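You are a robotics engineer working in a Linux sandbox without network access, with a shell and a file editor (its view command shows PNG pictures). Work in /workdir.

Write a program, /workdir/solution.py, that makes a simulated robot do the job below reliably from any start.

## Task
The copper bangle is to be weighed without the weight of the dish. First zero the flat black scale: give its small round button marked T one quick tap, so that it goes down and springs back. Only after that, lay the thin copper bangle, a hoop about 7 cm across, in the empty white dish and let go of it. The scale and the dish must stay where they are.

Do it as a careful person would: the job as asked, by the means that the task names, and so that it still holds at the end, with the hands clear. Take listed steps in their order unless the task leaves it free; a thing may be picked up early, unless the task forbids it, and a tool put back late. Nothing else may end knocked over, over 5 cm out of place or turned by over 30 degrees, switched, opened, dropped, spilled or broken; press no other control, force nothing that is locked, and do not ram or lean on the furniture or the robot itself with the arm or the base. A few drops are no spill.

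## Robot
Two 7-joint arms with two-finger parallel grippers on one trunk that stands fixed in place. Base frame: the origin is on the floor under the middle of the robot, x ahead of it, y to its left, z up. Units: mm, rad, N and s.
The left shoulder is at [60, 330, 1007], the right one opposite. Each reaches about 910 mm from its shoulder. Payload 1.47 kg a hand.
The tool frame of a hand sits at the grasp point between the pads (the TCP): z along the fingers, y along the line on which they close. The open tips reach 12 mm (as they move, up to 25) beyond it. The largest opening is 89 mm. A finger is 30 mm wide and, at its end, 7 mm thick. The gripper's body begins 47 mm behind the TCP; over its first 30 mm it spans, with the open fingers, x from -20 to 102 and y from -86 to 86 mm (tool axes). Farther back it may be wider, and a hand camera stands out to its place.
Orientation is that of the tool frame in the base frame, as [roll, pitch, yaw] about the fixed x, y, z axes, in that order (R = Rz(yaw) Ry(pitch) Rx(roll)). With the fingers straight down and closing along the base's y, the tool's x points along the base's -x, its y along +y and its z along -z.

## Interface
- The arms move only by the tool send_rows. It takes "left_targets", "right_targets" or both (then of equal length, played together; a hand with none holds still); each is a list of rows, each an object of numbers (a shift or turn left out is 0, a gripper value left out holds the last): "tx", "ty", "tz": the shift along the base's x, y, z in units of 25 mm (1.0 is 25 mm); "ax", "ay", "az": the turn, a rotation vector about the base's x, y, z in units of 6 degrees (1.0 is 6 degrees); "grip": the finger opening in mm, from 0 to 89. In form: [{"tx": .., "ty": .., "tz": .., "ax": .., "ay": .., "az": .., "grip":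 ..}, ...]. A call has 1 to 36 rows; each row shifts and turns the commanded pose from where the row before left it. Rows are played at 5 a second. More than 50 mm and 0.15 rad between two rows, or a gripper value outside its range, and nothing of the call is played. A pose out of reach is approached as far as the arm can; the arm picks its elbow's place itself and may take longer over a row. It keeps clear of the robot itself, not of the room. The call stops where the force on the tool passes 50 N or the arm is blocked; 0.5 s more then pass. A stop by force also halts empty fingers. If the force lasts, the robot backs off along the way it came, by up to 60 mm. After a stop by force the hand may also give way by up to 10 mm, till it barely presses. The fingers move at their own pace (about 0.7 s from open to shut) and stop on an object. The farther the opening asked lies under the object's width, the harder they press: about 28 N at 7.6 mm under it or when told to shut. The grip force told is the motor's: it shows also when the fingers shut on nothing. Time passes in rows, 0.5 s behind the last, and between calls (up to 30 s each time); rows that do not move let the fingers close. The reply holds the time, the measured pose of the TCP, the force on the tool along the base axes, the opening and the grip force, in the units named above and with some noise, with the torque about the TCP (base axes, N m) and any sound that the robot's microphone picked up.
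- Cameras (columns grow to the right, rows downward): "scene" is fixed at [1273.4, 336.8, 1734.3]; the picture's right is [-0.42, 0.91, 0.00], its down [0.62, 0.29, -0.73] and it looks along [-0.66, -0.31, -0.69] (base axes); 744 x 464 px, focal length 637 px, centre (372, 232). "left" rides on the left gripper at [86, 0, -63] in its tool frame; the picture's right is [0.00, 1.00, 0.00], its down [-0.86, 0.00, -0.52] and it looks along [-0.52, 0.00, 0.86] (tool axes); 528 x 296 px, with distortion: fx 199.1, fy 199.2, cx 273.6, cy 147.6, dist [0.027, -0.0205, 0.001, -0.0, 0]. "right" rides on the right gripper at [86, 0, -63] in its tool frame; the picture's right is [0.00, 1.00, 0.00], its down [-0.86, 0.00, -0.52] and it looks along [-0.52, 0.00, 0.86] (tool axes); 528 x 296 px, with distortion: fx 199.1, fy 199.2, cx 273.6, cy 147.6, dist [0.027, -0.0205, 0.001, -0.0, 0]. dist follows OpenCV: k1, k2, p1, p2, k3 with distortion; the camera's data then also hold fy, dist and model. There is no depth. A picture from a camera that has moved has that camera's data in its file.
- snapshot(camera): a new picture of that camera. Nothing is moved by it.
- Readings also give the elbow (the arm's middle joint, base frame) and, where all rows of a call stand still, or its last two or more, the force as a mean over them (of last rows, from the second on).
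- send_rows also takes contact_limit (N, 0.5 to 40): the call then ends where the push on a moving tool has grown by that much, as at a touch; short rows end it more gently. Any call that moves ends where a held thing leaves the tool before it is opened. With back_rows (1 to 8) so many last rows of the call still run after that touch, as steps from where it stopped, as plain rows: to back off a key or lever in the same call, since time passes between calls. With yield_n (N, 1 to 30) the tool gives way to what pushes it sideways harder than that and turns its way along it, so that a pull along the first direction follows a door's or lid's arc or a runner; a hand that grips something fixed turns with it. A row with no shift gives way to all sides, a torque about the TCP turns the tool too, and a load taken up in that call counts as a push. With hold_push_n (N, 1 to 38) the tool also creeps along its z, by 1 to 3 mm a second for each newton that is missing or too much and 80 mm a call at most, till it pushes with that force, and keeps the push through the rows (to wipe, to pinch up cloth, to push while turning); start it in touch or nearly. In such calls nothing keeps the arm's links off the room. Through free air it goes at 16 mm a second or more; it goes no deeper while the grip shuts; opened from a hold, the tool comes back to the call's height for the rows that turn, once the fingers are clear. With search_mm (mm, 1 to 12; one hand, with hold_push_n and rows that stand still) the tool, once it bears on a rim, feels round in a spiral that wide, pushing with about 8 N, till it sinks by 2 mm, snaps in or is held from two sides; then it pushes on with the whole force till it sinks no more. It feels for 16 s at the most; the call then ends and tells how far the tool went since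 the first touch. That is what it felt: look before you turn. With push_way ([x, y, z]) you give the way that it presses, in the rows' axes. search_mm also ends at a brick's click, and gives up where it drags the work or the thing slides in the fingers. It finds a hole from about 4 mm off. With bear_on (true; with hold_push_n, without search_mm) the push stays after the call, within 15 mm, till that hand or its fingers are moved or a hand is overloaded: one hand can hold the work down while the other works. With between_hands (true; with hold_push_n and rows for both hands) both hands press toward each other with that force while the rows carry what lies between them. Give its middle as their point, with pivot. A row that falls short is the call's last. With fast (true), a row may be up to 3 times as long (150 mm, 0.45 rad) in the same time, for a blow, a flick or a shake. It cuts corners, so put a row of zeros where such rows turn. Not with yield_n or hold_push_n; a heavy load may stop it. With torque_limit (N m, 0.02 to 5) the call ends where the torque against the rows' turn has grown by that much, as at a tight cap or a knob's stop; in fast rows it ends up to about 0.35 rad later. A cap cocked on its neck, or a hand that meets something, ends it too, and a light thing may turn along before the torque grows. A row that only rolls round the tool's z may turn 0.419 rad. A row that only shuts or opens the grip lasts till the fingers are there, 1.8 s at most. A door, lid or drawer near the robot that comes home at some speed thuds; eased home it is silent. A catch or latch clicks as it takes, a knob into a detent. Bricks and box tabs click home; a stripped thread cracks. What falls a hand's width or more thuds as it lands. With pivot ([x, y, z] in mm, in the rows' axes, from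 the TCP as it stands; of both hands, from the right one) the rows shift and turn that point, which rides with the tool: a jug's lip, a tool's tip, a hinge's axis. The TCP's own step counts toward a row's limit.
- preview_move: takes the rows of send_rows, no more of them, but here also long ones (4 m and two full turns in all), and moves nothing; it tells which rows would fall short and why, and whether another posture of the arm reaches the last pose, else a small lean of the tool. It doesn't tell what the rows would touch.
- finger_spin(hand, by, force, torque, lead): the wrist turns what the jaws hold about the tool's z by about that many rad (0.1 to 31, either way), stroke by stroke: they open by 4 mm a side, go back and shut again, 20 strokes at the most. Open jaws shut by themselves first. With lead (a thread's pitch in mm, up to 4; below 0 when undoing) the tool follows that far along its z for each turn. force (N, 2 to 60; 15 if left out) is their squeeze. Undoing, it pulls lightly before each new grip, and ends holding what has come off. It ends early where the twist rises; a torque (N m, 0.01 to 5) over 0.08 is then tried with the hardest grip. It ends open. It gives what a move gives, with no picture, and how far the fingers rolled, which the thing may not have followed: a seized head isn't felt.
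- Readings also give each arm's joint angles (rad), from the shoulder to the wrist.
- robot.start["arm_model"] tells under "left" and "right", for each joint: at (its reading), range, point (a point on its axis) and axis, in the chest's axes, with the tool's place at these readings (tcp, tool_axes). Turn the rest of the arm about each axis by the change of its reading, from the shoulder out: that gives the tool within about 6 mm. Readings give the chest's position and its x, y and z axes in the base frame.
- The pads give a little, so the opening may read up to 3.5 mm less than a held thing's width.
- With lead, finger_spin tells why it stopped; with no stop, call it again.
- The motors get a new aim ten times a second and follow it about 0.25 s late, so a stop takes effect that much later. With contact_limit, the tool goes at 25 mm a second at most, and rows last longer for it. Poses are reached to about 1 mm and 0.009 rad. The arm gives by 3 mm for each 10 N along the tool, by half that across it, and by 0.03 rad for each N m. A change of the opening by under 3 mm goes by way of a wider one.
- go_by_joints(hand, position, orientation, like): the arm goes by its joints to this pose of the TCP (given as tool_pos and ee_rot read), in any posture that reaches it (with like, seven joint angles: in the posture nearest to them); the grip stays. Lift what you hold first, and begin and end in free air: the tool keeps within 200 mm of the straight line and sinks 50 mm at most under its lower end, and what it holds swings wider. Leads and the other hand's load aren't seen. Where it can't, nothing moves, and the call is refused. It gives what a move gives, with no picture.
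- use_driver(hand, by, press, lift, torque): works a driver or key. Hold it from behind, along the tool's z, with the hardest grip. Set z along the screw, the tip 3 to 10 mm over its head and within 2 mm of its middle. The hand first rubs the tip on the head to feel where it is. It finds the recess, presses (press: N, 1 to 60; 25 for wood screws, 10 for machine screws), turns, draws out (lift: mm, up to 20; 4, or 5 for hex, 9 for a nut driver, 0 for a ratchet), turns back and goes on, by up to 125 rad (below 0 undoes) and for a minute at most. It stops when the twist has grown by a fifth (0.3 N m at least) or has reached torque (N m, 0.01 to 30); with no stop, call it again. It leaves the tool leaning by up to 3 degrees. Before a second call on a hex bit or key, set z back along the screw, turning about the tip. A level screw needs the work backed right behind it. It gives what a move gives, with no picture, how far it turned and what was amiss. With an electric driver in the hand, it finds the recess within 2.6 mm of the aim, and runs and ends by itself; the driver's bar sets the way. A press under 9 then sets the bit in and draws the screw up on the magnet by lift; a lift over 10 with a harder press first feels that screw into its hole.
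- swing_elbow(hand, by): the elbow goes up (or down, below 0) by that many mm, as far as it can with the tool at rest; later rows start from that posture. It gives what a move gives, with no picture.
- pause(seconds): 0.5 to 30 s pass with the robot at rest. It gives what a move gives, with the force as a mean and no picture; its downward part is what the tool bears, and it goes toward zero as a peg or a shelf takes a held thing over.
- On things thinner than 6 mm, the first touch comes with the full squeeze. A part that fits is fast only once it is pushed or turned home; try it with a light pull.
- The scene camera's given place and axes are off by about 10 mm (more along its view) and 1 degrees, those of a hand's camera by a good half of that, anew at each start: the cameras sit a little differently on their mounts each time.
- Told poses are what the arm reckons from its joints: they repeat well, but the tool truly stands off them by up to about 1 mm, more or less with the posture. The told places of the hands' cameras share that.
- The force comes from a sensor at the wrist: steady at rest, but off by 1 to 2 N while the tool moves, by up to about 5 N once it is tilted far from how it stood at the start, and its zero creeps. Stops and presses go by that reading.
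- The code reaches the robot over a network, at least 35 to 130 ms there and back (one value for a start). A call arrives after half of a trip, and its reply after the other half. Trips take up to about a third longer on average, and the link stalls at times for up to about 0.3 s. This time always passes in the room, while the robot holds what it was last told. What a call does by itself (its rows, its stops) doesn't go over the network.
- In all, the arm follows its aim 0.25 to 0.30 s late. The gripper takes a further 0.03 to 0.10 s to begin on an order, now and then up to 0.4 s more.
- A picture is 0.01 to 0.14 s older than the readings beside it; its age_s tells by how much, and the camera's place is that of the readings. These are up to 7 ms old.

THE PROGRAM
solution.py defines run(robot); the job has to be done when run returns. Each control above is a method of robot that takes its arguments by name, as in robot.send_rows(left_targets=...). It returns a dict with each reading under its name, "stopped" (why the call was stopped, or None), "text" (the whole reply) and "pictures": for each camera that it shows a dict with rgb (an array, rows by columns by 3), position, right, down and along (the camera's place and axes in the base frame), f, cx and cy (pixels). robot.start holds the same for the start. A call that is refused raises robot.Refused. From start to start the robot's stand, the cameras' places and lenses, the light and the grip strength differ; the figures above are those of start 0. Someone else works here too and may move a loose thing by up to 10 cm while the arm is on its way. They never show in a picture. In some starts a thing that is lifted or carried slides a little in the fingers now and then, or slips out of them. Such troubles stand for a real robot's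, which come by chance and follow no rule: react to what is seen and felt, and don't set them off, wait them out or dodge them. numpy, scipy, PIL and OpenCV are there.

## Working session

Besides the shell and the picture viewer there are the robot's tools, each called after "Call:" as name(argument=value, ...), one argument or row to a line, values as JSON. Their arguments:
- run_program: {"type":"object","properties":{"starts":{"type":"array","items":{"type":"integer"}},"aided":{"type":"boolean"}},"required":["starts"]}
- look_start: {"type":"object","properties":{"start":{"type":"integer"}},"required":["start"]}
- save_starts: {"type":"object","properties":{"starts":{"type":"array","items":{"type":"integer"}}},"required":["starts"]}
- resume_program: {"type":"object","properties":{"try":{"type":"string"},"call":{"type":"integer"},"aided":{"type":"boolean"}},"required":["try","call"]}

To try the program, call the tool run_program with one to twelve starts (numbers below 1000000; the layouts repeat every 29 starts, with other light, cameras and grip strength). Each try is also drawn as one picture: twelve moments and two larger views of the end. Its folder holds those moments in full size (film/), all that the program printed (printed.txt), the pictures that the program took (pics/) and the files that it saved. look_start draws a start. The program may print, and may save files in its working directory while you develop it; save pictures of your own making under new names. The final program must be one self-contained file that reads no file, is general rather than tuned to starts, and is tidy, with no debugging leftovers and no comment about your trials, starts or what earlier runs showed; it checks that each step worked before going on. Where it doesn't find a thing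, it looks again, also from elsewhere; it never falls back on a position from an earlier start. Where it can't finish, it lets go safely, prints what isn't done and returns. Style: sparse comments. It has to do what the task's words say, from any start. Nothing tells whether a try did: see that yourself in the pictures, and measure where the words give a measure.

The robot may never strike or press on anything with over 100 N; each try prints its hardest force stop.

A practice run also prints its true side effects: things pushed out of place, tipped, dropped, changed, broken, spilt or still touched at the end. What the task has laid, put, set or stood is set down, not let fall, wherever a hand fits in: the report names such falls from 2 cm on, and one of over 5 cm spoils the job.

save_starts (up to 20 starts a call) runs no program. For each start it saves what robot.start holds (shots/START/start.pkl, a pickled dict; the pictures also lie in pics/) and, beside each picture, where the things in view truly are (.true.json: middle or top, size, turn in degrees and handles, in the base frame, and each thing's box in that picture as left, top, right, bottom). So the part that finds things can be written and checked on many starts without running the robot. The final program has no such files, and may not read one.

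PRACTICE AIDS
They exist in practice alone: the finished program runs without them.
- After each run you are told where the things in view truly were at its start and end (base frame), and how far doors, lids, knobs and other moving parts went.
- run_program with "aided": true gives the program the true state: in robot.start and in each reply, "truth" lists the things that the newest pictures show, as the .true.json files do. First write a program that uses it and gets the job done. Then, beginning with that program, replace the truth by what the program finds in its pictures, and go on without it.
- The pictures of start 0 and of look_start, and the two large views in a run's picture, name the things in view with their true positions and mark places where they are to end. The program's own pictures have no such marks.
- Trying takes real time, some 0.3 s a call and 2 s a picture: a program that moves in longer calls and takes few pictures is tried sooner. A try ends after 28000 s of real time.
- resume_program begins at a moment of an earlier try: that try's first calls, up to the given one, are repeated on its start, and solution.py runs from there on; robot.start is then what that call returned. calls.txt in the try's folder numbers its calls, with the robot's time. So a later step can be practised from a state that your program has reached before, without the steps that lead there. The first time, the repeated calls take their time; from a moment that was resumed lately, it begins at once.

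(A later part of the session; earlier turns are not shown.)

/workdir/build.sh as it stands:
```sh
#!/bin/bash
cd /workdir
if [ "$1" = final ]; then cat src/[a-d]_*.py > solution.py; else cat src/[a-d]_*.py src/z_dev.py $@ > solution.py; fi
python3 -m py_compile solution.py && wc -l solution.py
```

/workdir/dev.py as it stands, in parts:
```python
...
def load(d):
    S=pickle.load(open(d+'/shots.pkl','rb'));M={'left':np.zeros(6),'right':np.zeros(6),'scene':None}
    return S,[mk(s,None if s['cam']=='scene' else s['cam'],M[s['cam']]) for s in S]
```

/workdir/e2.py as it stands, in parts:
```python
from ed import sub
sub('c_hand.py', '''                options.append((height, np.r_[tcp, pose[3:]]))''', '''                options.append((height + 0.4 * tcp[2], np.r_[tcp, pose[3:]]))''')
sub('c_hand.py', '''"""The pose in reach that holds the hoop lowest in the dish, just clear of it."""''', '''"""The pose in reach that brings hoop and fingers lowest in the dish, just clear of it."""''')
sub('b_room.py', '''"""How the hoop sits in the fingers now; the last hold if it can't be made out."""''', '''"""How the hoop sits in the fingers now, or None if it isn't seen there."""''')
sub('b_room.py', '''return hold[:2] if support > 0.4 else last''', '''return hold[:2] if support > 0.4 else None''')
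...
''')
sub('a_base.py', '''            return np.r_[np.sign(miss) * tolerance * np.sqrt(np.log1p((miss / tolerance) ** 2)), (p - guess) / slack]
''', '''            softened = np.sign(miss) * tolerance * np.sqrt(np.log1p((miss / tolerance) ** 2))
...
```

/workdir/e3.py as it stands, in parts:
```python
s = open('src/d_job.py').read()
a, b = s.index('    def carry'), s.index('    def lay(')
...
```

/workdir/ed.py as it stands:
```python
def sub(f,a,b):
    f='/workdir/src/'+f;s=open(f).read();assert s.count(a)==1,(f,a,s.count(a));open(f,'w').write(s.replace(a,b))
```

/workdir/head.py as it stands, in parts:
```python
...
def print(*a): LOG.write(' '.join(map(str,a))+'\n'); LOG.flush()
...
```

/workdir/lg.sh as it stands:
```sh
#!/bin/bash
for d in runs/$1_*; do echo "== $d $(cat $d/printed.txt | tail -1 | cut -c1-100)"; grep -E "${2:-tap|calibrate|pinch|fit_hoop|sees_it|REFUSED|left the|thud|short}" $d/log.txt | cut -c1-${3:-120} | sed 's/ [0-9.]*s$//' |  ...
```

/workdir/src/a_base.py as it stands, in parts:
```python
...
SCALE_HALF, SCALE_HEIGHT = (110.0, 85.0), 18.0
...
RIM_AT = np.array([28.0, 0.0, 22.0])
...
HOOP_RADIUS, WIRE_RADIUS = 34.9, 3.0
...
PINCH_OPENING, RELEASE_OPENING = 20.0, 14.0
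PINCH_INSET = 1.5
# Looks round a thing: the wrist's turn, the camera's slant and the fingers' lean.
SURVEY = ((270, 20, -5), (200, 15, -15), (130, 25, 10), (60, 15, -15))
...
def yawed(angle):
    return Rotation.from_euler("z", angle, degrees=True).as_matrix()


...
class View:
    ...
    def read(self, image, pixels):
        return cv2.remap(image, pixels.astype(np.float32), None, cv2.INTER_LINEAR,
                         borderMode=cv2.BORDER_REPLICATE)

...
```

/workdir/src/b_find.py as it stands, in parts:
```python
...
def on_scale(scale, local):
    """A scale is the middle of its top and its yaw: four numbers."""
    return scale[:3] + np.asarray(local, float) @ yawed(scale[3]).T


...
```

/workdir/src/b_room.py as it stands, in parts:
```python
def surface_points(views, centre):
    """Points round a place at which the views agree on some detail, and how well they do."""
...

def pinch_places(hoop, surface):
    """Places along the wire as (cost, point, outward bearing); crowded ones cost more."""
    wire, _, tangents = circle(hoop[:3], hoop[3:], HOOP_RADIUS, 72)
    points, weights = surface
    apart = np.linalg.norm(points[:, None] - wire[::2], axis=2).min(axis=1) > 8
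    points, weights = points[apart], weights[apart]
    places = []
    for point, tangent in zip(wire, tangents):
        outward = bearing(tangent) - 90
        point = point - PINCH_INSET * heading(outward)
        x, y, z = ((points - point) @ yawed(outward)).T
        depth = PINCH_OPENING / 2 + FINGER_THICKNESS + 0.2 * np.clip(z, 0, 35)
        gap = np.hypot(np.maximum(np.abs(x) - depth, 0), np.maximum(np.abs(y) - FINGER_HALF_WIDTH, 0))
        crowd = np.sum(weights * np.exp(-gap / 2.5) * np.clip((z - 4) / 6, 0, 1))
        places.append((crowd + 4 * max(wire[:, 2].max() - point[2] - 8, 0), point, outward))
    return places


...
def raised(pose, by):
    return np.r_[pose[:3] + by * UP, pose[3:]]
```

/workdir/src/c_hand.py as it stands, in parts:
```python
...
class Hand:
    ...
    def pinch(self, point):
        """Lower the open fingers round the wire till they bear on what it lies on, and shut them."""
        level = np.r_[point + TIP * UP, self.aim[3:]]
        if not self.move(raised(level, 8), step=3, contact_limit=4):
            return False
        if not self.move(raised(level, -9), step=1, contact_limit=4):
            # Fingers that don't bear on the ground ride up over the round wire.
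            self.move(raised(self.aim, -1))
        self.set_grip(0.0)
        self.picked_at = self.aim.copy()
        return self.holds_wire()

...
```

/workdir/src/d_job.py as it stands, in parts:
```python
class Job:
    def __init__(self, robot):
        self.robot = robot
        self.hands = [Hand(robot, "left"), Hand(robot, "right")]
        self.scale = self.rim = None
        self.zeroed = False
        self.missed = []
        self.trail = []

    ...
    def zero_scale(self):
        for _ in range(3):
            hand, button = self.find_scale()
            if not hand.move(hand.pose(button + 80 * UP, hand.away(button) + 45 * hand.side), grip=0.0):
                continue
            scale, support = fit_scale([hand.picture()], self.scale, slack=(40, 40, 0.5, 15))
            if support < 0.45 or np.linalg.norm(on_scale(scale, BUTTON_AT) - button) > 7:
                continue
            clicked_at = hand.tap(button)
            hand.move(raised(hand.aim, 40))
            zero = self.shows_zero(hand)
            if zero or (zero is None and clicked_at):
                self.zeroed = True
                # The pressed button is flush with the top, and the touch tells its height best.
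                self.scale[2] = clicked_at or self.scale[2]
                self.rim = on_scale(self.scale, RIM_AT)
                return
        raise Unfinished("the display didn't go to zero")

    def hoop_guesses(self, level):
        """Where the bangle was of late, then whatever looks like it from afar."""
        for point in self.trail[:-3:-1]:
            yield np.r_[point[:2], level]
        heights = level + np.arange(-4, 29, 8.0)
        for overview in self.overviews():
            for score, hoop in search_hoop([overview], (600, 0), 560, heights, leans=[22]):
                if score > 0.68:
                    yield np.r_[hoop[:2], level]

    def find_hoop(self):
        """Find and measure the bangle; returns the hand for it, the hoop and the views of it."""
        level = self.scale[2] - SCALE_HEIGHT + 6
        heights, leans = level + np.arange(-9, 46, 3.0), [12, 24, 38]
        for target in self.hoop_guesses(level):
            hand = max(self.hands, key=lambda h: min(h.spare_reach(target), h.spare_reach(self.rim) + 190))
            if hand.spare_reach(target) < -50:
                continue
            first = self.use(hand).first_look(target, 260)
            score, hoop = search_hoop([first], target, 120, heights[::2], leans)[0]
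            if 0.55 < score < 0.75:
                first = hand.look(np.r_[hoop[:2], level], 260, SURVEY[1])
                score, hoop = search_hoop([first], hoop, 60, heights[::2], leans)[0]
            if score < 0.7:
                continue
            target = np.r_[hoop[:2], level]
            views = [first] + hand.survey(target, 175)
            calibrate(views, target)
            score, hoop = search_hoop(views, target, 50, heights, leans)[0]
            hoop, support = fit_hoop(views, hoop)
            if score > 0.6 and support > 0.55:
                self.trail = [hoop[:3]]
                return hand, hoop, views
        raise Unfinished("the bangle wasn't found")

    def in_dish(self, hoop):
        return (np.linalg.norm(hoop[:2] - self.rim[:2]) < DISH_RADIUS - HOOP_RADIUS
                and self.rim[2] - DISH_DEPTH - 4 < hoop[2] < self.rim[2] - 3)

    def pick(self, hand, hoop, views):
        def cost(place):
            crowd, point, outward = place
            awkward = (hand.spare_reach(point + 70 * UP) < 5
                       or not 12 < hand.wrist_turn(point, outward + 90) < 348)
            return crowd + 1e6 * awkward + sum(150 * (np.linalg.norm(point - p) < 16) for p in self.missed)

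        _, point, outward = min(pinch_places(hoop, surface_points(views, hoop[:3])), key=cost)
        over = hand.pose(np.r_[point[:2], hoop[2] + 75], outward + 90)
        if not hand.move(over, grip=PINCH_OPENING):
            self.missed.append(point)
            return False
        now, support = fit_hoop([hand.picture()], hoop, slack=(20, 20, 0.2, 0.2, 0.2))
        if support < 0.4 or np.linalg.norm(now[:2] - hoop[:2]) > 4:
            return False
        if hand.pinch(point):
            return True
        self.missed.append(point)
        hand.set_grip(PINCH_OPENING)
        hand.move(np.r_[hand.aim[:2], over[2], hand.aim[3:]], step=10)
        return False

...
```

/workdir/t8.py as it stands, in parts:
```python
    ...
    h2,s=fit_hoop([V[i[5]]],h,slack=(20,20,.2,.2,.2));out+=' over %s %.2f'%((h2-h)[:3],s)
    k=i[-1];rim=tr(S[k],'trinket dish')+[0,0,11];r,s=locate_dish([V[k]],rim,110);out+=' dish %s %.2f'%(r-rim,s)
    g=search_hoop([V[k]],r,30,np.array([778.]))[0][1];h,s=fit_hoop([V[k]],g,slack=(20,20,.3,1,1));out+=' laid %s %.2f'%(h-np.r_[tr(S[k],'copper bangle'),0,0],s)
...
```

```bash
cd /workdir && cp src/b_room.py /tmp/b_room_old.py && cat > e4.py <<'EOF'
from ed import sub
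sub('b_room.py', '''def pinch_places(hoop, surface):
    """Places along the wire as (cost, point, outward bearing); crowded ones cost more."""''', '''def pinch_places(hoop, surface, level):
    """Places along the wire as (cost, point, outward bearing); crowded ones cost more.

    The fingertips go down past the wire, but no farther than the level of flat-lying things.
    """''')
sub('b_room.py', '''        x, y, z = ((points - point) @ yawed(outward)).T
''', '''        tips = np.r_[point[:2], np.clip(level, point[2] - PINCH_DEPTH, point[2])]
        x, y, z = ((points - tips) @ yawed(outward)).T
''')
sub('a_base.py', 'PINCH_INSET = 1.5\n', 'PINCH_INSET, PINCH_DEPTH = 1.5, 9.0\n')
sub('c_hand.py', 'raised(level, -9)', 'raised(level, -PINCH_DEPTH)')
sub('d_job.py', '''        _, point, outward = min(pinch_places(hoop, surface_points(views, hoop[:3])), key=cost)
''', '''        places = pinch_places(hoop, surface_points(views, hoop[:3]), self.level)
        _, point, outward = min(places, key=cost)
''')
sub('d_job.py', 'self.scale = self.rim = None', 'self.scale = self.rim = self.level = None')
sub('d_job.py', '''                self.rim = on_scale(self.scale, RIM_AT)
''', '''                self.rim = on_scale(self.scale, RIM_AT)
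                self.level = self.scale[2] - SCALE_HEIGHT + 2 * WIRE_RADIUS
''')
s = open('src/d_job.py').read()
a, b = s.index('    def hoop_guesses'), s.index('    def in_dish')
t = s[a:b].replace('hoop_guesses(self, level)', 'hoop_guesses(self)').replace('hoop_guesses(level)', 'hoop_guesses()')
t = t.replace("        level = self.scale[2] - SCALE_HEIGHT + 6\n", "").replace(' level', ' self.level')
open('src/d_job.py', 'w').write(s[:a] + t + s[b:])
EOF
python3 e4.py && cat > t14.py <<'EOF'
from dev import *
import re
new=pinch_places; exec(open('/tmp/b_room_old.py').read()); old=pinch_places
for d in sorted(glob.glob('runs/01[1234]_*')):
    S,V=load(d); L=open(d+'/log.txt').read().split('\n'); k=0; out=[]
    for i,l in enumerate(L):
        m=re.match(r'\d+ snap (\d+) (\w+)',l)
        if m: cur=int(m[1])
        if 'calibrate' in l:
            k+=1
            if k>3 or (k==1 and '011' not in d): continue
            views=V[cur-4:cur+1]; views[0].mount[:]=np.array(re.search(r'mount \[(.*?)\]',l)[1].split(),float)
            h=np.array(re.search(r'\[(.*?)\]',L[i+2])[1].split(),float)
            sp=surface_points(views,h[:3])
            a=min(old(h,sp),key=lambda p:p[0]); b=min(new(h,sp,756.),key=lambda p:p[0])
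            out.append('z%.0f t%.0f: %d(%.0f)->%d(%.0f)'%(h[2],np.hypot(*h[3:]),a[2]%360,a[0],b[2]%360,b[0]))
    if out: print(d[5:],*out,end=' | ')
EOF
python3 t14.py; sed -n '/def hoop_guesses/,/def in_dish/p' src/d_job.py
```

```text
011_start120001 z756 t1: 30(7)->30(7) | 011_start130002 z756 t0: 29(12)->29(12) | 011_start140003 z756 t1: 30(12)->30(12) | 011_start150004 z755 t0: 29(7)->29(7) | 011_start160005 z756 t2: 34(18)->34(18) | 011_start170006 z756 t2: 34(22)->34(22) | 011_start2900 z756 t0: 29(8)->29(8) | 011_start29000 z756 t1: 35(19)->35(24) | 011_start58008 z756 t1: 29(14)->29(15) | 011_start5808 z755 t1: 35(11)->35(11) | 011_start87012 z756 t0: 35(15)->35(15) | 011_start8712 z754 t2: 29(8)->29(8) | 012_start23 z754 t2: 35(24)->35(24) | 012_start24 z756 t1: 35(33)->35(33) | 012_start25 z770 t15: 5(1)->289(52) | 012_start26 z766 t9: 310(0)->354(21) z760 t7: 145(5)->150(14) | 012_start27 z772 t0: 310(0)->255(24) | 012_start28 z771 t1: 275(0)->140(19) | 012_start30 z760 t16: 328(0)->359(6) z751 t0: 180(9)->180(9) | 012_start31 z762 t18: 318(9)->359(18) | 012_start32 z788 t18: 65(2)->70(13) | 013_start29 z766 t28: 95(0)->103(1) | 013_start30 z753 t1: 355(0)->355(0) | 013_start31 z768 t30: 68(0)->99(4) | 013_start35 z756 t2: 30(5)->30(6) z766 t21: 279(0)->283(0) | 013_start36 z759 t8: 174(20)->205(21) z758 t7: 165(19)->165(21) | 013_start37 z787 t29: 297(0)->336(25) | 013_start38 z756 t1: 29(11)->29(11) | 014_start24 z778 t3: 349(209)->354(477) | 014_start26 z772 t2: 104(0)->119(5) | 014_start28 z765 t17: 350(0)->204(74) | 014_start29 z778 t2: 349(173)->349(441) | 014_start32 z787 t31: 310(0)->330(31) z787 t31: 4(55)->341(76) | 014_start37 z786 t28: 297(0)->341(20) |     def hoop_guesses(self):
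        """Where the bangle was of late, then whatever looks like it from afar."""
        for point in self.trail[:-3:-1]:
            yield np.r_[point[:2], self.level]
        heights = self.level + np.arange(-4, 29, 8.0)
        for overview in self.overviews():
            for score, hoop in search_hoop([overview], (600, 0), 560, heights, leans=[22]):
                if score > 0.68:
                    yield np.r_[hoop[:2], self.level]

    def find_hoop(self):
        """Find and measure the bangle; returns the hand for it, the hoop and the views of it."""
        heights, leans = self.level + np.arange(-9, 46, 3.0), [12, 24, 38]
        for target in self.hoop_guesses():
            hand = max(self.hands, key=lambda h: min(h.spare_reach(target), h.spare_reach(self.rim) + 190))
            if hand.spare_reach(target) < -50:
                continue
            first = self.use(hand).first_look(target, 260)
            score, hoop = search_hoop([first], target, 120, heights[::2], leans)[0]
            if 0.55 < score < 0.75:
                first = hand.look(np.r_[hoop[:2], self.level], 260, SURVEY[1])
                score, hoop = search_hoop([first], hoop, 60, heights[::2], leans)[0]
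            if score < 0.7:
                continue
            target = np.r_[hoop[:2], self.level]
            views = [first] + hand.survey(target, 175)
            calibrate(views, target)
            score, hoop = search_hoop(views, target, 50, heights, leans)[0]
            hoop, support = fit_hoop(views, hoop)
            if score > 0.6 and support > 0.55:
                self.trail = [hoop[:3]]
                return hand, hoop, views
        raise Unfinished("the bangle wasn't found")

    def in_dish(self, hoop):
```

```bash
cd /workdir && sed -n '/FAULT/,$p' runs/014_start32/log.txt | grep -E "pinch|pick|fit_hoop|fit_hold|short|sees|REFUSED|stopped" | sed 's/"stopped in row/STOP/; s/([a-z]* hand).*//' | cut -c1-110;  sed -n '/FAULT/,$p' runs/014_start32/log.txt | grep snap | sed "s/.*bangle',//; s/'trinket dish'/D/" | uniq
```

```text
  fit_hoop ([ 694.4 -122.8  787.4  -30.4   -5.1] 0.95)  0.1s
  pick False  0.6s
  fit_hoop ([ 694.5 -122.7  787.   -30.4   -4.5] 0.95)  0.1s
  fit_hoop ([ 694.7 -121.7  787.   -30.3   -4.4] 1.00)  0.0s
  pinch True [ 727.7 -119.5  788.1] 0.0s
  pick True  0.5s
  fit_hold [-15.7  39.3]  0.0s
  fit_hold [-12.8  44.6]  0.1s
  fit_hold [-13.3  44.6]  0.1s
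  fit_hoop ([ 702.8 -157.7  778.2    1.4   -0.7] 0.61)  0.1s
  sees_it_laid False  0.1s
  fit_hoop ([ 696.3 -153.8  787.5   16.7   -7.1] 0.93)  0.1s
  fit_hoop ([ 696.9 -153.8  787.6   16.7   -7.1] 0.98)  0.0s
  pinch True [ 701.4 -122.5  798.1] 0.0s
  pick True  0.5s
  fit_hold [15.4  2.7]  0.0s
  fit_hold [15.4  2.2]  0.1s
  fit_hold [15.2  1. ]  0.1s
  fit_hoop ([ 693.1 -168.2  778.3    1.1    0.4] 0.94)  0.0s
  sees_it_laid True  0.1s
 [696.0, -124.0, 787.0], 29), (D, [698.0, -170.0, 779.0], 0)]
 [698.0, -133.0, 823.0], 44), (D, [691.0, -174.0, 779.0], 0)]
 [703.0, -179.0, 833.0], 44), (D, [691.0, -174.0, 779.0], 0)]
 [688.0, -161.0, 848.0], 54), (D, [691.0, -174.0, 779.0], 0)]
 [696.0, -156.0, 787.0], 17), (D, [691.0, -174.0, 779.0], 0)]
 [697.0, -153.0, 818.0], 17), (D, [692.0, -170.0, 779.0], 0)]
 [712.0, -168.0, 825.0], 14), (D, [692.0, -170.0, 779.0], 0)]
 [702.0, -165.0, 830.0], 5), (D, [692.0, -170.0, 779.0], 0)]
 [693.0, -170.0, 777.0], 0), (D, [692.0, -170.0, 779.0], 0)]
```

```bash
cd /workdir && python3 mkfault.py 25:drop1.5 26:drop2.0 27:drop2.5 28:drop2.75 30:drop3.8 32:drop4.55 37:drop4.5 && ./build.sh src/y_fault.py
```

```text
976 solution.py
```

Call:
run_program(
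  starts=[25,26,27,28,30,32,37],
  aided=true,
)

```text
start 25: the program ran to its end; ended at 216 s after 129 calls; force stops 0; side effects: none; picture: runs/015_start25/film.png
truly, at the start (base frame, mm): bench scale tare button middle [584.0, -225.0, 769.0], slid to -0.0 (shut 0.0, open 2.0); copper bangle middle [597.0, 250.0, 756.0], turned -90.0 degrees; trinket dish top [698.0, -170.0, 775.0], turned -90.0 degrees; bench scale middle [670.0, -170.0, 759.0], turned -90.0 degrees; trinket dish middle [698.0, -170.0, 779.0], turned -90.0 degrees; green stone pendant middle [581.0, 185.0, 759.0], turned -90.0 degrees; drop charm middle [577.0, 163.0, 756.0], turned -90.0 degrees; turquoise shell pendant middle [580.0, 132.0, 757.0], turned -90.0 degrees; jewellery brush middle [840.0, -240.0, 767.0], turned -90.0 degrees; dolphin charm middle [586.0, 153.0, 756.0], turned -90.0 degrees; lapis sun pendant middle [585.0, 23.0, 758.0], turned -90.0 degrees; turquoise wrapped pendant middle [822.0, -323.0, 754.0], turned -90.0 degrees; shell charm middle [602.0, 148.0, 756.0], turned -90.0 degrees; linen liner middle [602.0, 150.0, 753.0], turned -90.0 degrees; seahorse charm middle [609.0, 158.0, 758.0], turned -90.0 degrees; malachite sun pendant middle [585.0, 78.0, 758.0], turned -90.0 degrees
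truly, at the end (base frame, mm): bench scale tare button middle [584.0, -225.0, 769.0], slid to -0.0 (shut 0.0, open 2.0); copper bangle middle [693.0, -168.0, 777.0], turned 119.0 degrees; trinket dish top [692.0, -168.0, 775.0], turned -92.0 degrees; bench scale middle [670.0, -170.0, 759.0], turned -90.0 degrees; trinket dish middle [692.0, -168.0, 779.0], turned -92.0 degrees; beaded ring earring middle [584.0, 378.0, 752.0], turned -90.0 degrees; linen liner middle [604.0, 249.0, 754.0], turned -89.0 degrees; copper sun necklace middle [691.0, 334.0, 753.0], turned -90.0 degrees; green stone pendant middle [581.0, 185.0, 759.0], turned -90.0 degrees; drop charm middle [577.0, 163.0, 756.0], turned -90.0 degrees; wide plain copper ring middle [678.0, 251.0, 765.0], turned -90.0 degrees; lapis pendant middle [622.0, 182.0, 758.0], turned -90.0 degrees; dolphin charm middle [586.0, 153.0, 756.0], turned -90.0 degrees; seahorse charm middle [609.0, 158.0, 758.0], turned -90.0 degrees; turquoise shell pendant middle [580.0, 132.0, 757.0], turned -90.0 degrees; linen liner middle [602.0, 150.0, 753.0], turned -90.0 degrees
truly, parts that move: bench scale tare button slides from 0 (shut) to 2 (open) mm: -0 at the start, -0 to -0 on the way, -0 at the end
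FAULT drop1.5
The scale is zeroed and the bangle lies in the dish.

start 26: the program ran to its end; ended at 183 s after 109 calls; force stops 0; side effects: none; picture: runs/015_start26/film.png
truly, at the start (base frame, mm): bench scale tare button middle [584.0, -225.0, 769.0], slid to -0.0 (shut 0.0, open 2.0); copper bangle middle [597.0, 250.0, 756.0], turned -90.0 degrees; trinket dish top [698.0, -170.0, 775.0], turned -90.0 degrees; bench scale middle [670.0, -170.0, 759.0], turned -90.0 degrees; trinket dish middle [698.0, -170.0, 779.0], turned -90.0 degrees; green stone pendant middle [581.0, 185.0, 759.0], turned -90.0 degrees; drop charm middle [577.0, 163.0, 756.0], turned -90.0 degrees; turquoise shell pendant middle [580.0, 132.0, 757.0], turned -90.0 degrees; dolphin charm middle [586.0, 153.0, 756.0], turned -90.0 degrees; shell charm middle [602.0, 148.0, 756.0], turned -90.0 degrees; linen liner middle [602.0, 150.0, 753.0], turned -90.0 degrees; seahorse charm middle [609.0, 158.0, 758.0], turned -90.0 degrees; malachite sun pendant middle [585.0, 78.0, 758.0], turned -90.0 degrees; lapis pendant middle [622.0, 182.0, 758.0], turned -90.0 degrees; copper sun charm middle [616.0, 135.0, 758.0], turned -90.0 degrees; linen liner middle [602.0, 252.0, 754.0], turned -90.0 degrees
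truly, at the end (base frame, mm): bench scale tare button middle [584.0, -225.0, 769.0], slid to -0.0 (shut 0.0, open 2.0); copper bangle middle [697.0, -162.0, 777.0], turned 0.0 degrees; trinket dish top [695.0, -162.0, 775.0], turned -99.0 degrees; bench scale middle [670.0, -170.0, 759.0], turned -90.0 degrees; trinket dish middle [695.0, -162.0, 779.0], turned -99.0 degrees; beaded ring earring middle [584.0, 378.0, 752.0], turned -90.0 degrees; linen liner middle [601.0, 253.0, 754.0], turned -90.0 degrees; copper sun necklace middle [691.0, 334.0, 753.0], turned -90.0 degrees; green stone pendant middle [581.0, 185.0, 759.0], turned -90.0 degrees; drop charm middle [576.0, 164.0, 756.0], turned -97.0 degrees; dolphin charm middle [568.0, 150.0, 756.0], turned -88.0 degrees; wide plain copper ring middle [677.0, 251.0, 765.0], turned -90.0 degrees; lapis pendant middle [622.0, 182.0, 758.0], turned -90.0 degrees
truly, parts that move: bench scale tare button slides from 0 (shut) to 2 (open) mm: -0 at the start, -0 to -0 on the way, -0 at the end
FAULT drop2.0
The scale is zeroed and the bangle lies in the dish.

start 27: the program ran to its end; ended at 192 s after 116 calls; force stops 0; side effects: none; picture: runs/015_start27/film.png
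truly, at the start (base frame, mm): bench scale tare button middle [584.0, -225.0, 769.0], slid to -0.0 (shut 0.0, open 2.0); copper bangle middle [597.0, 250.0, 756.0], turned -90.0 degrees; trinket dish top [698.0, -170.0, 775.0], turned -90.0 degrees; bench scale middle [670.0, -170.0, 759.0], turned -90.0 degrees; trinket dish middle [698.0, -170.0, 779.0], turned -90.0 degrees; turquoise shell pendant middle [580.0, 132.0, 757.0], turned -90.0 degrees; malachite sun pendant middle [585.0, 78.0, 758.0], turned -90.0 degrees; dolphin charm middle [586.0, 153.0, 756.0], turned -90.0 degrees; green stone pendant middle [581.0, 185.0, 759.0], turned -90.0 degrees; lapis sun pendant middle [585.0, 23.0, 758.0], turned -90.0 degrees; shell charm middle [602.0, 148.0, 756.0], turned -90.0 degrees; linen liner middle [602.0, 150.0, 753.0], turned -90.0 degrees; linen liner middle [602.0, 48.0, 754.0], turned -90.0 degrees; seahorse charm middle [609.0, 158.0, 758.0], turned -90.0 degrees; copper sun charm middle [616.0, 135.0, 758.0], turned -90.0 degrees; fish bead middle [626.0, 112.0, 757.0], turned -90.0 degrees
truly, at the end (base frame, mm): bench scale tare button middle [584.0, -225.0, 769.0], slid to -0.0 (shut 0.0, open 2.0); copper bangle middle [699.0, -171.0, 777.0], turned -87.0 degrees; trinket dish top [697.0, -169.0, 775.0], turned -90.0 degrees; bench scale middle [670.0, -170.0, 759.0], turned -90.0 degrees; trinket dish middle [697.0, -169.0, 779.0], turned -90.0 degrees; beaded ring earring middle [583.0, 405.0, 752.0], turned -90.0 degrees; beaded ring earring middle [584.0, 378.0, 752.0], turned -90.0 degrees; fluted hoop earring middle [586.0, 460.0, 751.0], turned -90.0 degrees; fluted hoop earring middle [588.0, 491.0, 751.0], turned -90.0 degrees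; wire heart earring middle [633.0, 403.0, 752.0], turned -90.0 degrees; wire heart earring middle [634.0, 368.0, 753.0], turned -90.0 degrees; rose quartz earring middle [643.0, 455.0, 754.0], turned -90.0 degrees; linen liner middle [603.0, 253.0, 754.0], turned -90.0 degrees; rose quartz earring middle [636.0, 508.0, 754.0], turned -90.0 degrees; copper sun necklace middle [691.0, 334.0, 753.0], turned -90.0 degrees; green stone pendant middle [581.0, 185.0, 759.0], turned -90.0 degrees
truly, parts that move: bench scale tare button slides from 0 (shut) to 2 (open) mm: -0 at the start, -0 to -0 on the way, -0 at the end
FAULT drop2.5
The scale is zeroed and the bangle lies in the dish.

start 28: the program ran to its end; ended at 221 s after 129 calls; force stops 0; side effects: none; picture: runs/015_start28/film.png
truly, at the start (base frame, mm): bench scale tare button middle [584.0, -225.0, 769.0], slid to -0.0 (shut 0.0, open 2.0); copper bangle middle [597.0, 250.0, 756.0], turned -90.0 degrees; trinket dish top [698.0, -170.0, 775.0], turned -90.0 degrees; bench scale middle [670.0, -170.0, 759.0], turned -90.0 degrees; trinket dish middle [698.0, -170.0, 779.0], turned -90.0 degrees; turquoise shell pendant middle [580.0, 132.0, 757.0], turned -90.0 degrees; green stone pendant middle [581.0, 185.0, 759.0], turned -90.0 degrees; dolphin charm middle [586.0, 153.0, 756.0], turned -90.0 degrees; malachite sun pendant middle [585.0, 78.0, 758.0], turned -90.0 degrees; linen liner middle [602.0, 150.0, 753.0], turned -90.0 degrees; seahorse charm middle [609.0, 158.0, 758.0], turned -90.0 degrees; copper sun charm middle [616.0, 135.0, 758.0], turned -90.0 degrees; lapis sun pendant middle [585.0, 23.0, 758.0], turned -90.0 degrees; fish bead middle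 [626.0, 112.0, 757.0], turned -90.0 degrees; linen liner middle [602.0, 48.0, 754.0], turned -90.0 degrees; lapis pendant middle [622.0, 182.0, 758.0], turned -90.0 degrees
truly, at the end (base frame, mm): bench scale tare button middle [584.0, -225.0, 769.0], slid to -0.0 (shut 0.0, open 2.0); copper bangle middle [690.0, -177.0, 777.0], turned 109.0 degrees; trinket dish top [691.0, -179.0, 775.0], turned -82.0 degrees; bench scale middle [670.0, -170.0, 759.0], turned -90.0 degrees; trinket dish middle [691.0, -179.0, 779.0], turned -82.0 degrees; beaded ring earring middle [583.0, 405.0, 752.0], turned -90.0 degrees; beaded ring earring middle [584.0, 378.0, 752.0], turned -90.0 degrees; fluted hoop earring middle [586.0, 460.0, 751.0], turned -90.0 degrees; fluted hoop earring middle [588.0, 491.0, 751.0], turned -90.0 degrees; wire heart earring middle [634.0, 368.0, 753.0], turned -90.0 degrees; wire heart earring middle [633.0, 403.0, 752.0], turned -90.0 degrees; rose quartz earring middle [643.0, 455.0, 754.0], turned -90.0 degrees; linen liner middle [603.0, 253.0, 754.0], turned -90.0 degrees; rose quartz earring middle [636.0, 508.0, 754.0], turned -90.0 degrees; copper sun necklace middle [691.0, 334.0, 753.0], turned -90.0 degrees; green stone pendant middle [581.0, 185.0, 759.0], turned -90.0 degrees
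truly, parts that move: bench scale tare button slides from 0 (shut) to 2 (open) mm: -0 at the start, -0 to -0 on the way, -0 at the end
FAULT drop2.75
The scale is zeroed and the bangle lies in the dish.

start 30: the program ran to its end; ended at 165 s after 96 calls; force stops 0; side effects: none; picture: runs/015_start30/film.png
truly, at the start (base frame, mm): bench scale tare button middle [584.0, -175.0, 769.0], slid to -0.0 (shut 0.0, open 2.0); copper bangle middle [597.0, 300.0, 756.0], turned -90.0 degrees; trinket dish top [698.0, -120.0, 775.0], turned -90.0 degrees; bench scale middle [670.0, -120.0, 759.0], turned -90.0 degrees; trinket dish middle [698.0, -120.0, 779.0], turned -90.0 degrees; green stone pendant middle [581.0, 235.0, 759.0], turned -90.0 degrees; turquoise shell pendant middle [580.0, 182.0, 757.0], turned -90.0 degrees; dolphin charm middle [586.0, 203.0, 756.0], turned -90.0 degrees; malachite sun pendant middle [585.0, 128.0, 758.0], turned -90.0 degrees; linen liner middle [602.0, 200.0, 753.0], turned -90.0 degrees; seahorse charm middle [609.0, 208.0, 758.0], turned -90.0 degrees; copper sun charm middle [616.0, 185.0, 758.0], turned -90.0 degrees; lapis pendant middle [622.0, 232.0, 758.0], turned -90.0 degrees; linen liner middle [602.0, 302.0, 754.0], turned -90.0 degrees; fish bead middle [626.0, 162.0, 757.0], turned -90.0 degrees; lapis sun pendant middle [585.0, 73.0, 758.0], turned -90.0 degrees
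truly, at the end (base frame, mm): bench scale tare button middle [584.0, -175.0, 769.0], slid to -0.0 (shut 0.0, open 2.0); copper bangle middle [702.0, -110.0, 785.0], turned -102.0 degrees; trinket dish top [696.0, -122.0, 775.0], turned -92.0 degrees; bench scale middle [670.0, -120.0, 759.0], turned -90.0 degrees; trinket dish middle [696.0, -122.0, 779.0], turned -92.0 degrees; beaded ring earring middle [584.0, 428.0, 752.0], turned -90.0 degrees; beaded ring earring middle [583.0, 455.0, 752.0], turned -90.0 degrees; fluted hoop earring middle [586.0, 510.0, 751.0], turned -90.0 degrees; linen liner middle [601.0, 302.0, 754.0], turned -90.0 degrees; wire heart earring middle [634.0, 418.0, 753.0], turned -90.0 degrees; fluted hoop earring middle [588.0, 541.0, 751.0], turned -90.0 degrees; green stone pendant middle [581.0, 235.0, 759.0], turned -90.0 degrees; wire heart earring middle [633.0, 453.0, 752.0], turned -90.0 degrees; drop charm middle [577.0, 213.0, 756.0], turned -90.0 degrees; copper sun necklace middle [691.0, 384.0, 753.0], turned -90.0 degrees; rose quartz earring middle [643.0, 505.0, 754.0], turned -90.0 degrees
truly, parts that move: bench scale tare button slides from 0 (shut) to 2 (open) mm: -0 at the start, -0 to -0 on the way, -0 at the end
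FAULT drop3.8
The scale is zeroed and the bangle lies in the dish.

start 32: the program ran to its end; ended at 146 s after 85 calls; force stops 0; side effects: none; picture: runs/015_start32/film.png
truly, at the start (base frame, mm): bench scale tare button middle [584.0, -225.0, 769.0], slid to -0.0 (shut 0.0, open 2.0); copper bangle middle [597.0, 250.0, 756.0], turned -90.0 degrees; trinket dish top [698.0, -170.0, 775.0], turned -90.0 degrees; bench scale middle [670.0, -170.0, 759.0], turned -90.0 degrees; trinket dish middle [698.0, -170.0, 779.0], turned -90.0 degrees; turquoise shell pendant middle [580.0, 132.0, 757.0], turned -90.0 degrees; drop charm middle [577.0, 163.0, 756.0], turned -90.0 degrees; green stone pendant middle [581.0, 185.0, 759.0], turned -90.0 degrees; dolphin charm middle [586.0, 153.0, 756.0], turned -90.0 degrees; malachite sun pendant middle [585.0, 78.0, 758.0], turned -90.0 degrees; shell charm middle [602.0, 148.0, 756.0], turned -90.0 degrees; linen liner middle [602.0, 150.0, 753.0], turned -90.0 degrees; seahorse charm middle [609.0, 158.0, 758.0], turned -90.0 degrees; copper sun charm middle [616.0, 135.0, 758.0], turned -90.0 degrees; lapis pendant middle [622.0, 182.0, 758.0], turned -90.0 degrees; fish bead middle [626.0, 112.0, 757.0], turned -90.0 degrees
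truly, at the end (base frame, mm): bench scale tare button middle [584.0, -225.0, 769.0], slid to -0.0 (shut 0.0, open 2.0); copper bangle middle [693.0, -162.0, 785.0], turned -120.0 degrees; trinket dish top [692.0, -176.0, 775.0], turned -84.0 degrees; bench scale middle [670.0, -170.0, 759.0], turned -90.0 degrees; trinket dish middle [692.0, -176.0, 779.0], turned -84.0 degrees; beaded ring earring middle [583.0, 405.0, 752.0], turned -90.0 degrees; beaded ring earring middle [584.0, 378.0, 752.0], turned -90.0 degrees; fluted hoop earring middle [586.0, 460.0, 751.0], turned -90.0 degrees; fluted hoop earring middle [588.0, 491.0, 751.0], turned -90.0 degrees; wire heart earring middle [634.0, 368.0, 753.0], turned -90.0 degrees; wire heart earring middle [633.0, 403.0, 752.0], turned -90.0 degrees; rose quartz earring middle [643.0, 455.0, 754.0], turned -90.0 degrees; linen liner middle [601.0, 251.0, 754.0], turned -90.0 degrees; rose quartz earring middle [636.0, 508.0, 754.0], turned -90.0 degrees; copper sun necklace middle [691.0, 334.0, 753.0], turned -90.0 degrees; green stone pendant middle [581.0, 185.0, 759.0], turned -90.0 degrees
truly, parts that move: bench scale tare button slides from 0 (shut) to 2 (open) mm: -0 at the start, -0 to -0 on the way, -0 at the end
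FAULT drop4.55
The scale is zeroed and the bangle lies in the dish.

start 37: the program ran to its end; ended at 204 s after 113 calls; force stops 0; side effects: none; picture: runs/015_start37/film.png
truly, at the start (base frame, mm): bench scale tare button middle [534.0, -275.0, 769.0], slid to -0.0 (shut 0.0, open 2.0); copper bangle middle [547.0, 200.0, 756.0], turned -90.0 degrees; trinket dish top [648.0, -220.0, 775.0], turned -90.0 degrees; bench scale middle [620.0, -220.0, 759.0], turned -90.0 degrees; trinket dish middle [648.0, -220.0, 779.0], turned -90.0 degrees; turquoise shell pendant middle [530.0, 82.0, 757.0], turned -90.0 degrees; green stone pendant middle [531.0, 135.0, 759.0], turned -90.0 degrees; dolphin charm middle [536.0, 103.0, 756.0], turned -90.0 degrees; malachite sun pendant middle [535.0, 28.0, 758.0], turned -90.0 degrees; shell charm middle [552.0, 98.0, 756.0], turned -90.0 degrees; linen liner middle [552.0, 100.0, 753.0], turned -90.0 degrees; seahorse charm middle [559.0, 108.0, 758.0], turned -90.0 degrees; copper sun charm middle [566.0, 85.0, 758.0], turned -90.0 degrees; lapis pendant middle [572.0, 132.0, 758.0], turned -90.0 degrees; fish bead middle [576.0, 62.0, 757.0], turned -90.0 degrees; lapis sun pendant middle [535.0, -27.0, 758.0], turned -90.0 degrees
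truly, at the end (base frame, mm): bench scale tare button middle [534.0, -275.0, 769.0], slid to -0.0 (shut 0.0, open 2.0); copper bangle middle [644.0, -200.0, 777.0], turned 59.0 degrees; trinket dish top [642.0, -202.0, 775.0], turned -118.0 degrees; bench scale middle [620.0, -220.0, 759.0], turned -90.0 degrees; trinket dish middle [642.0, -202.0, 779.0], turned -118.0 degrees; beaded ring earring middle [533.0, 355.0, 752.0], turned -90.0 degrees; beaded ring earring middle [534.0, 328.0, 752.0], turned -90.0 degrees; copper sun necklace middle [641.0, 284.0, 753.0], turned -90.0 degrees; linen liner middle [552.0, 202.0, 754.0], turned -90.0 degrees; wide plain copper ring middle [627.0, 201.0, 765.0], turned -90.0 degrees; green stone pendant middle [531.0, 135.0, 759.0], turned -90.0 degrees; jasper copper ring middle [640.0, 225.0, 757.0], turned -90.0 degrees; drop charm middle [527.0, 113.0, 756.0], turned -90.0 degrees; lapis pendant middle [572.0, 132.0, 758.0], turned -90.0 degrees; amethyst copper ring middle [647.0, 198.0, 757.0], turned -90.0 degrees
truly, parts that move: bench scale tare button slides from 0 (shut) to 2 (open) mm: -0 at the start, -0 to -0 on the way, -0 at the end
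FAULT drop4.5
The scale is zeroed and the bangle lies in the dish.
```

```bash
cd /workdir && cp /tmp/b_room_old.py src/b_room.py && cat > e5.py <<'EOF'
from ed import sub
sub('d_job.py', '''        places = pinch_places(hoop, surface_points(views, hoop[:3]), self.level)
        _, point, outward = min(places, key=cost)
''', '''        _, point, outward = min(pinch_places(hoop, surface_points(views, hoop[:3])), key=cost)
''')
sub('b_room.py', '''"""Places along the wire as (cost, point, outward bearing); crowded ones cost more."""''',
 '''"""Places along the wire as (cost, point, outward bearing); crowded, low or sloping ones cost more."""''')
sub('b_room.py', '''        places.append((crowd + 4 * max(wire[:, 2].max() - point[2] - 8, 0), point, outward))
''', '''        low = max(wire[:, 2].max() - point[2] - 8, 0)
        places.append((crowd + 4 * low + 60 * max(abs(tangent[2]) - 0.05, 0), point, outward))
''')
sub('a_base.py', 'PINCH_INSET, PINCH_DEPTH = 1.5, 9.0\n', 'PINCH_INSET = 1.5\n')
sub('c_hand.py', 'raised(level, -PINCH_DEPTH)', 'raised(level, -9)')
EOF
python3 e5.py && sed -i 's/new(h,sp,756.)/new(h,sp)/; s/01\[1234\]/01[234]/' t14.py && python3 t14.py; echo; for n in 25 26 27 28 30 32 37; do echo -n "$n: "; sed -n '/FAULT/,$p' runs/015_start$n/log.txt | grep -E "pinch|fit_hold|sees" | sed 's/ [0-9.]*s$//; s/pinch \(True\|False\).*/p\1/; s/fit_hold//; s/sees_it_laid/L/; s/  */ /g' | uniq | tr '\n' ' ' | cut -c1-260; echo; done
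```

```text
012_start23 z754 t2: 35(24)->35(24) | 012_start24 z756 t1: 35(33)->35(33) | 012_start25 z770 t15: 5(1)->99(4) | 012_start26 z766 t9: 310(0)->340(1) z760 t7: 145(5)->145(5) | 012_start27 z772 t0: 310(0)->310(0) | 012_start28 z771 t1: 275(0)->275(0) | 012_start30 z760 t16: 328(0)->289(7) z751 t0: 180(9)->180(9) | 012_start31 z762 t18: 318(9)->313(16) | 012_start32 z788 t18: 65(2)->70(2) | 013_start29 z766 t28: 95(0)->95(0) | 013_start30 z753 t1: 355(0)->355(0) | 013_start31 z768 t30: 68(0)->90(1) | 013_start35 z756 t2: 30(5)->30(5) z766 t21: 279(0)->269(0) | 013_start36 z759 t8: 174(20)->225(24) z758 t7: 165(19)->165(23) | 013_start37 z787 t29: 297(0)->284(0) | 013_start38 z756 t1: 29(11)->29(11) | 014_start24 z778 t3: 349(209)->349(209) | 014_start26 z772 t2: 104(0)->104(0) | 014_start28 z765 t17: 350(0)->355(0) | 014_start29 z778 t2: 349(173)->349(173) | 014_start32 z787 t31: 310(0)->284(0) z787 t31: 4(55)->4(82) | 014_start37 z786 t28: 297(0)->284(0) | 
25:  pTrue  [ 7.1 -12.4]   [-48.6 -18.7]   None   pTrue  [28. 19.7]   [29.1 20.8]   [29.5 20.8]   [30.1 20.7]   [30.3 20.7]   L True  

26:  pTrue  [28.1 24.1]   [32.9 14.5]   [39.3 19.8]   [39.1 20.3]   L False   pTrue  [ 7.5 -6.5]   [12.1 -4. ]   [12.2 -3.8]   L True  

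27:  pFalse  pTrue  [-0.2 1.9]   [0.4 1.9]   [-0.3 2.1]   L True  

28:  pFalse  pTrue  [-33.3 -11.4]   [-32.9 -14.7]   [-33.9 -13.8]   [-32.8 -14.3]   L False   pTrue  [13.1 -0.7]   [13.2 -0.6]   [14.2 -1.9]   L True  

30:  pTrue  [12.3 14.6]   [15.5 16. ]   [18.9 17.6]   [22.1 17.8]   L False  

32:  pTrue  [ 4.9 26.7]   [ 4.2 26.4]   [ 4.4 26.6]   L True  

37:  pTrue  [11. 25.]   [11.3 24.8]   [16.6 25.8]   L False   pTrue  [17.8 -1. ]   [17.9 -1.5]   [17.7 -0.9]   L True  
```

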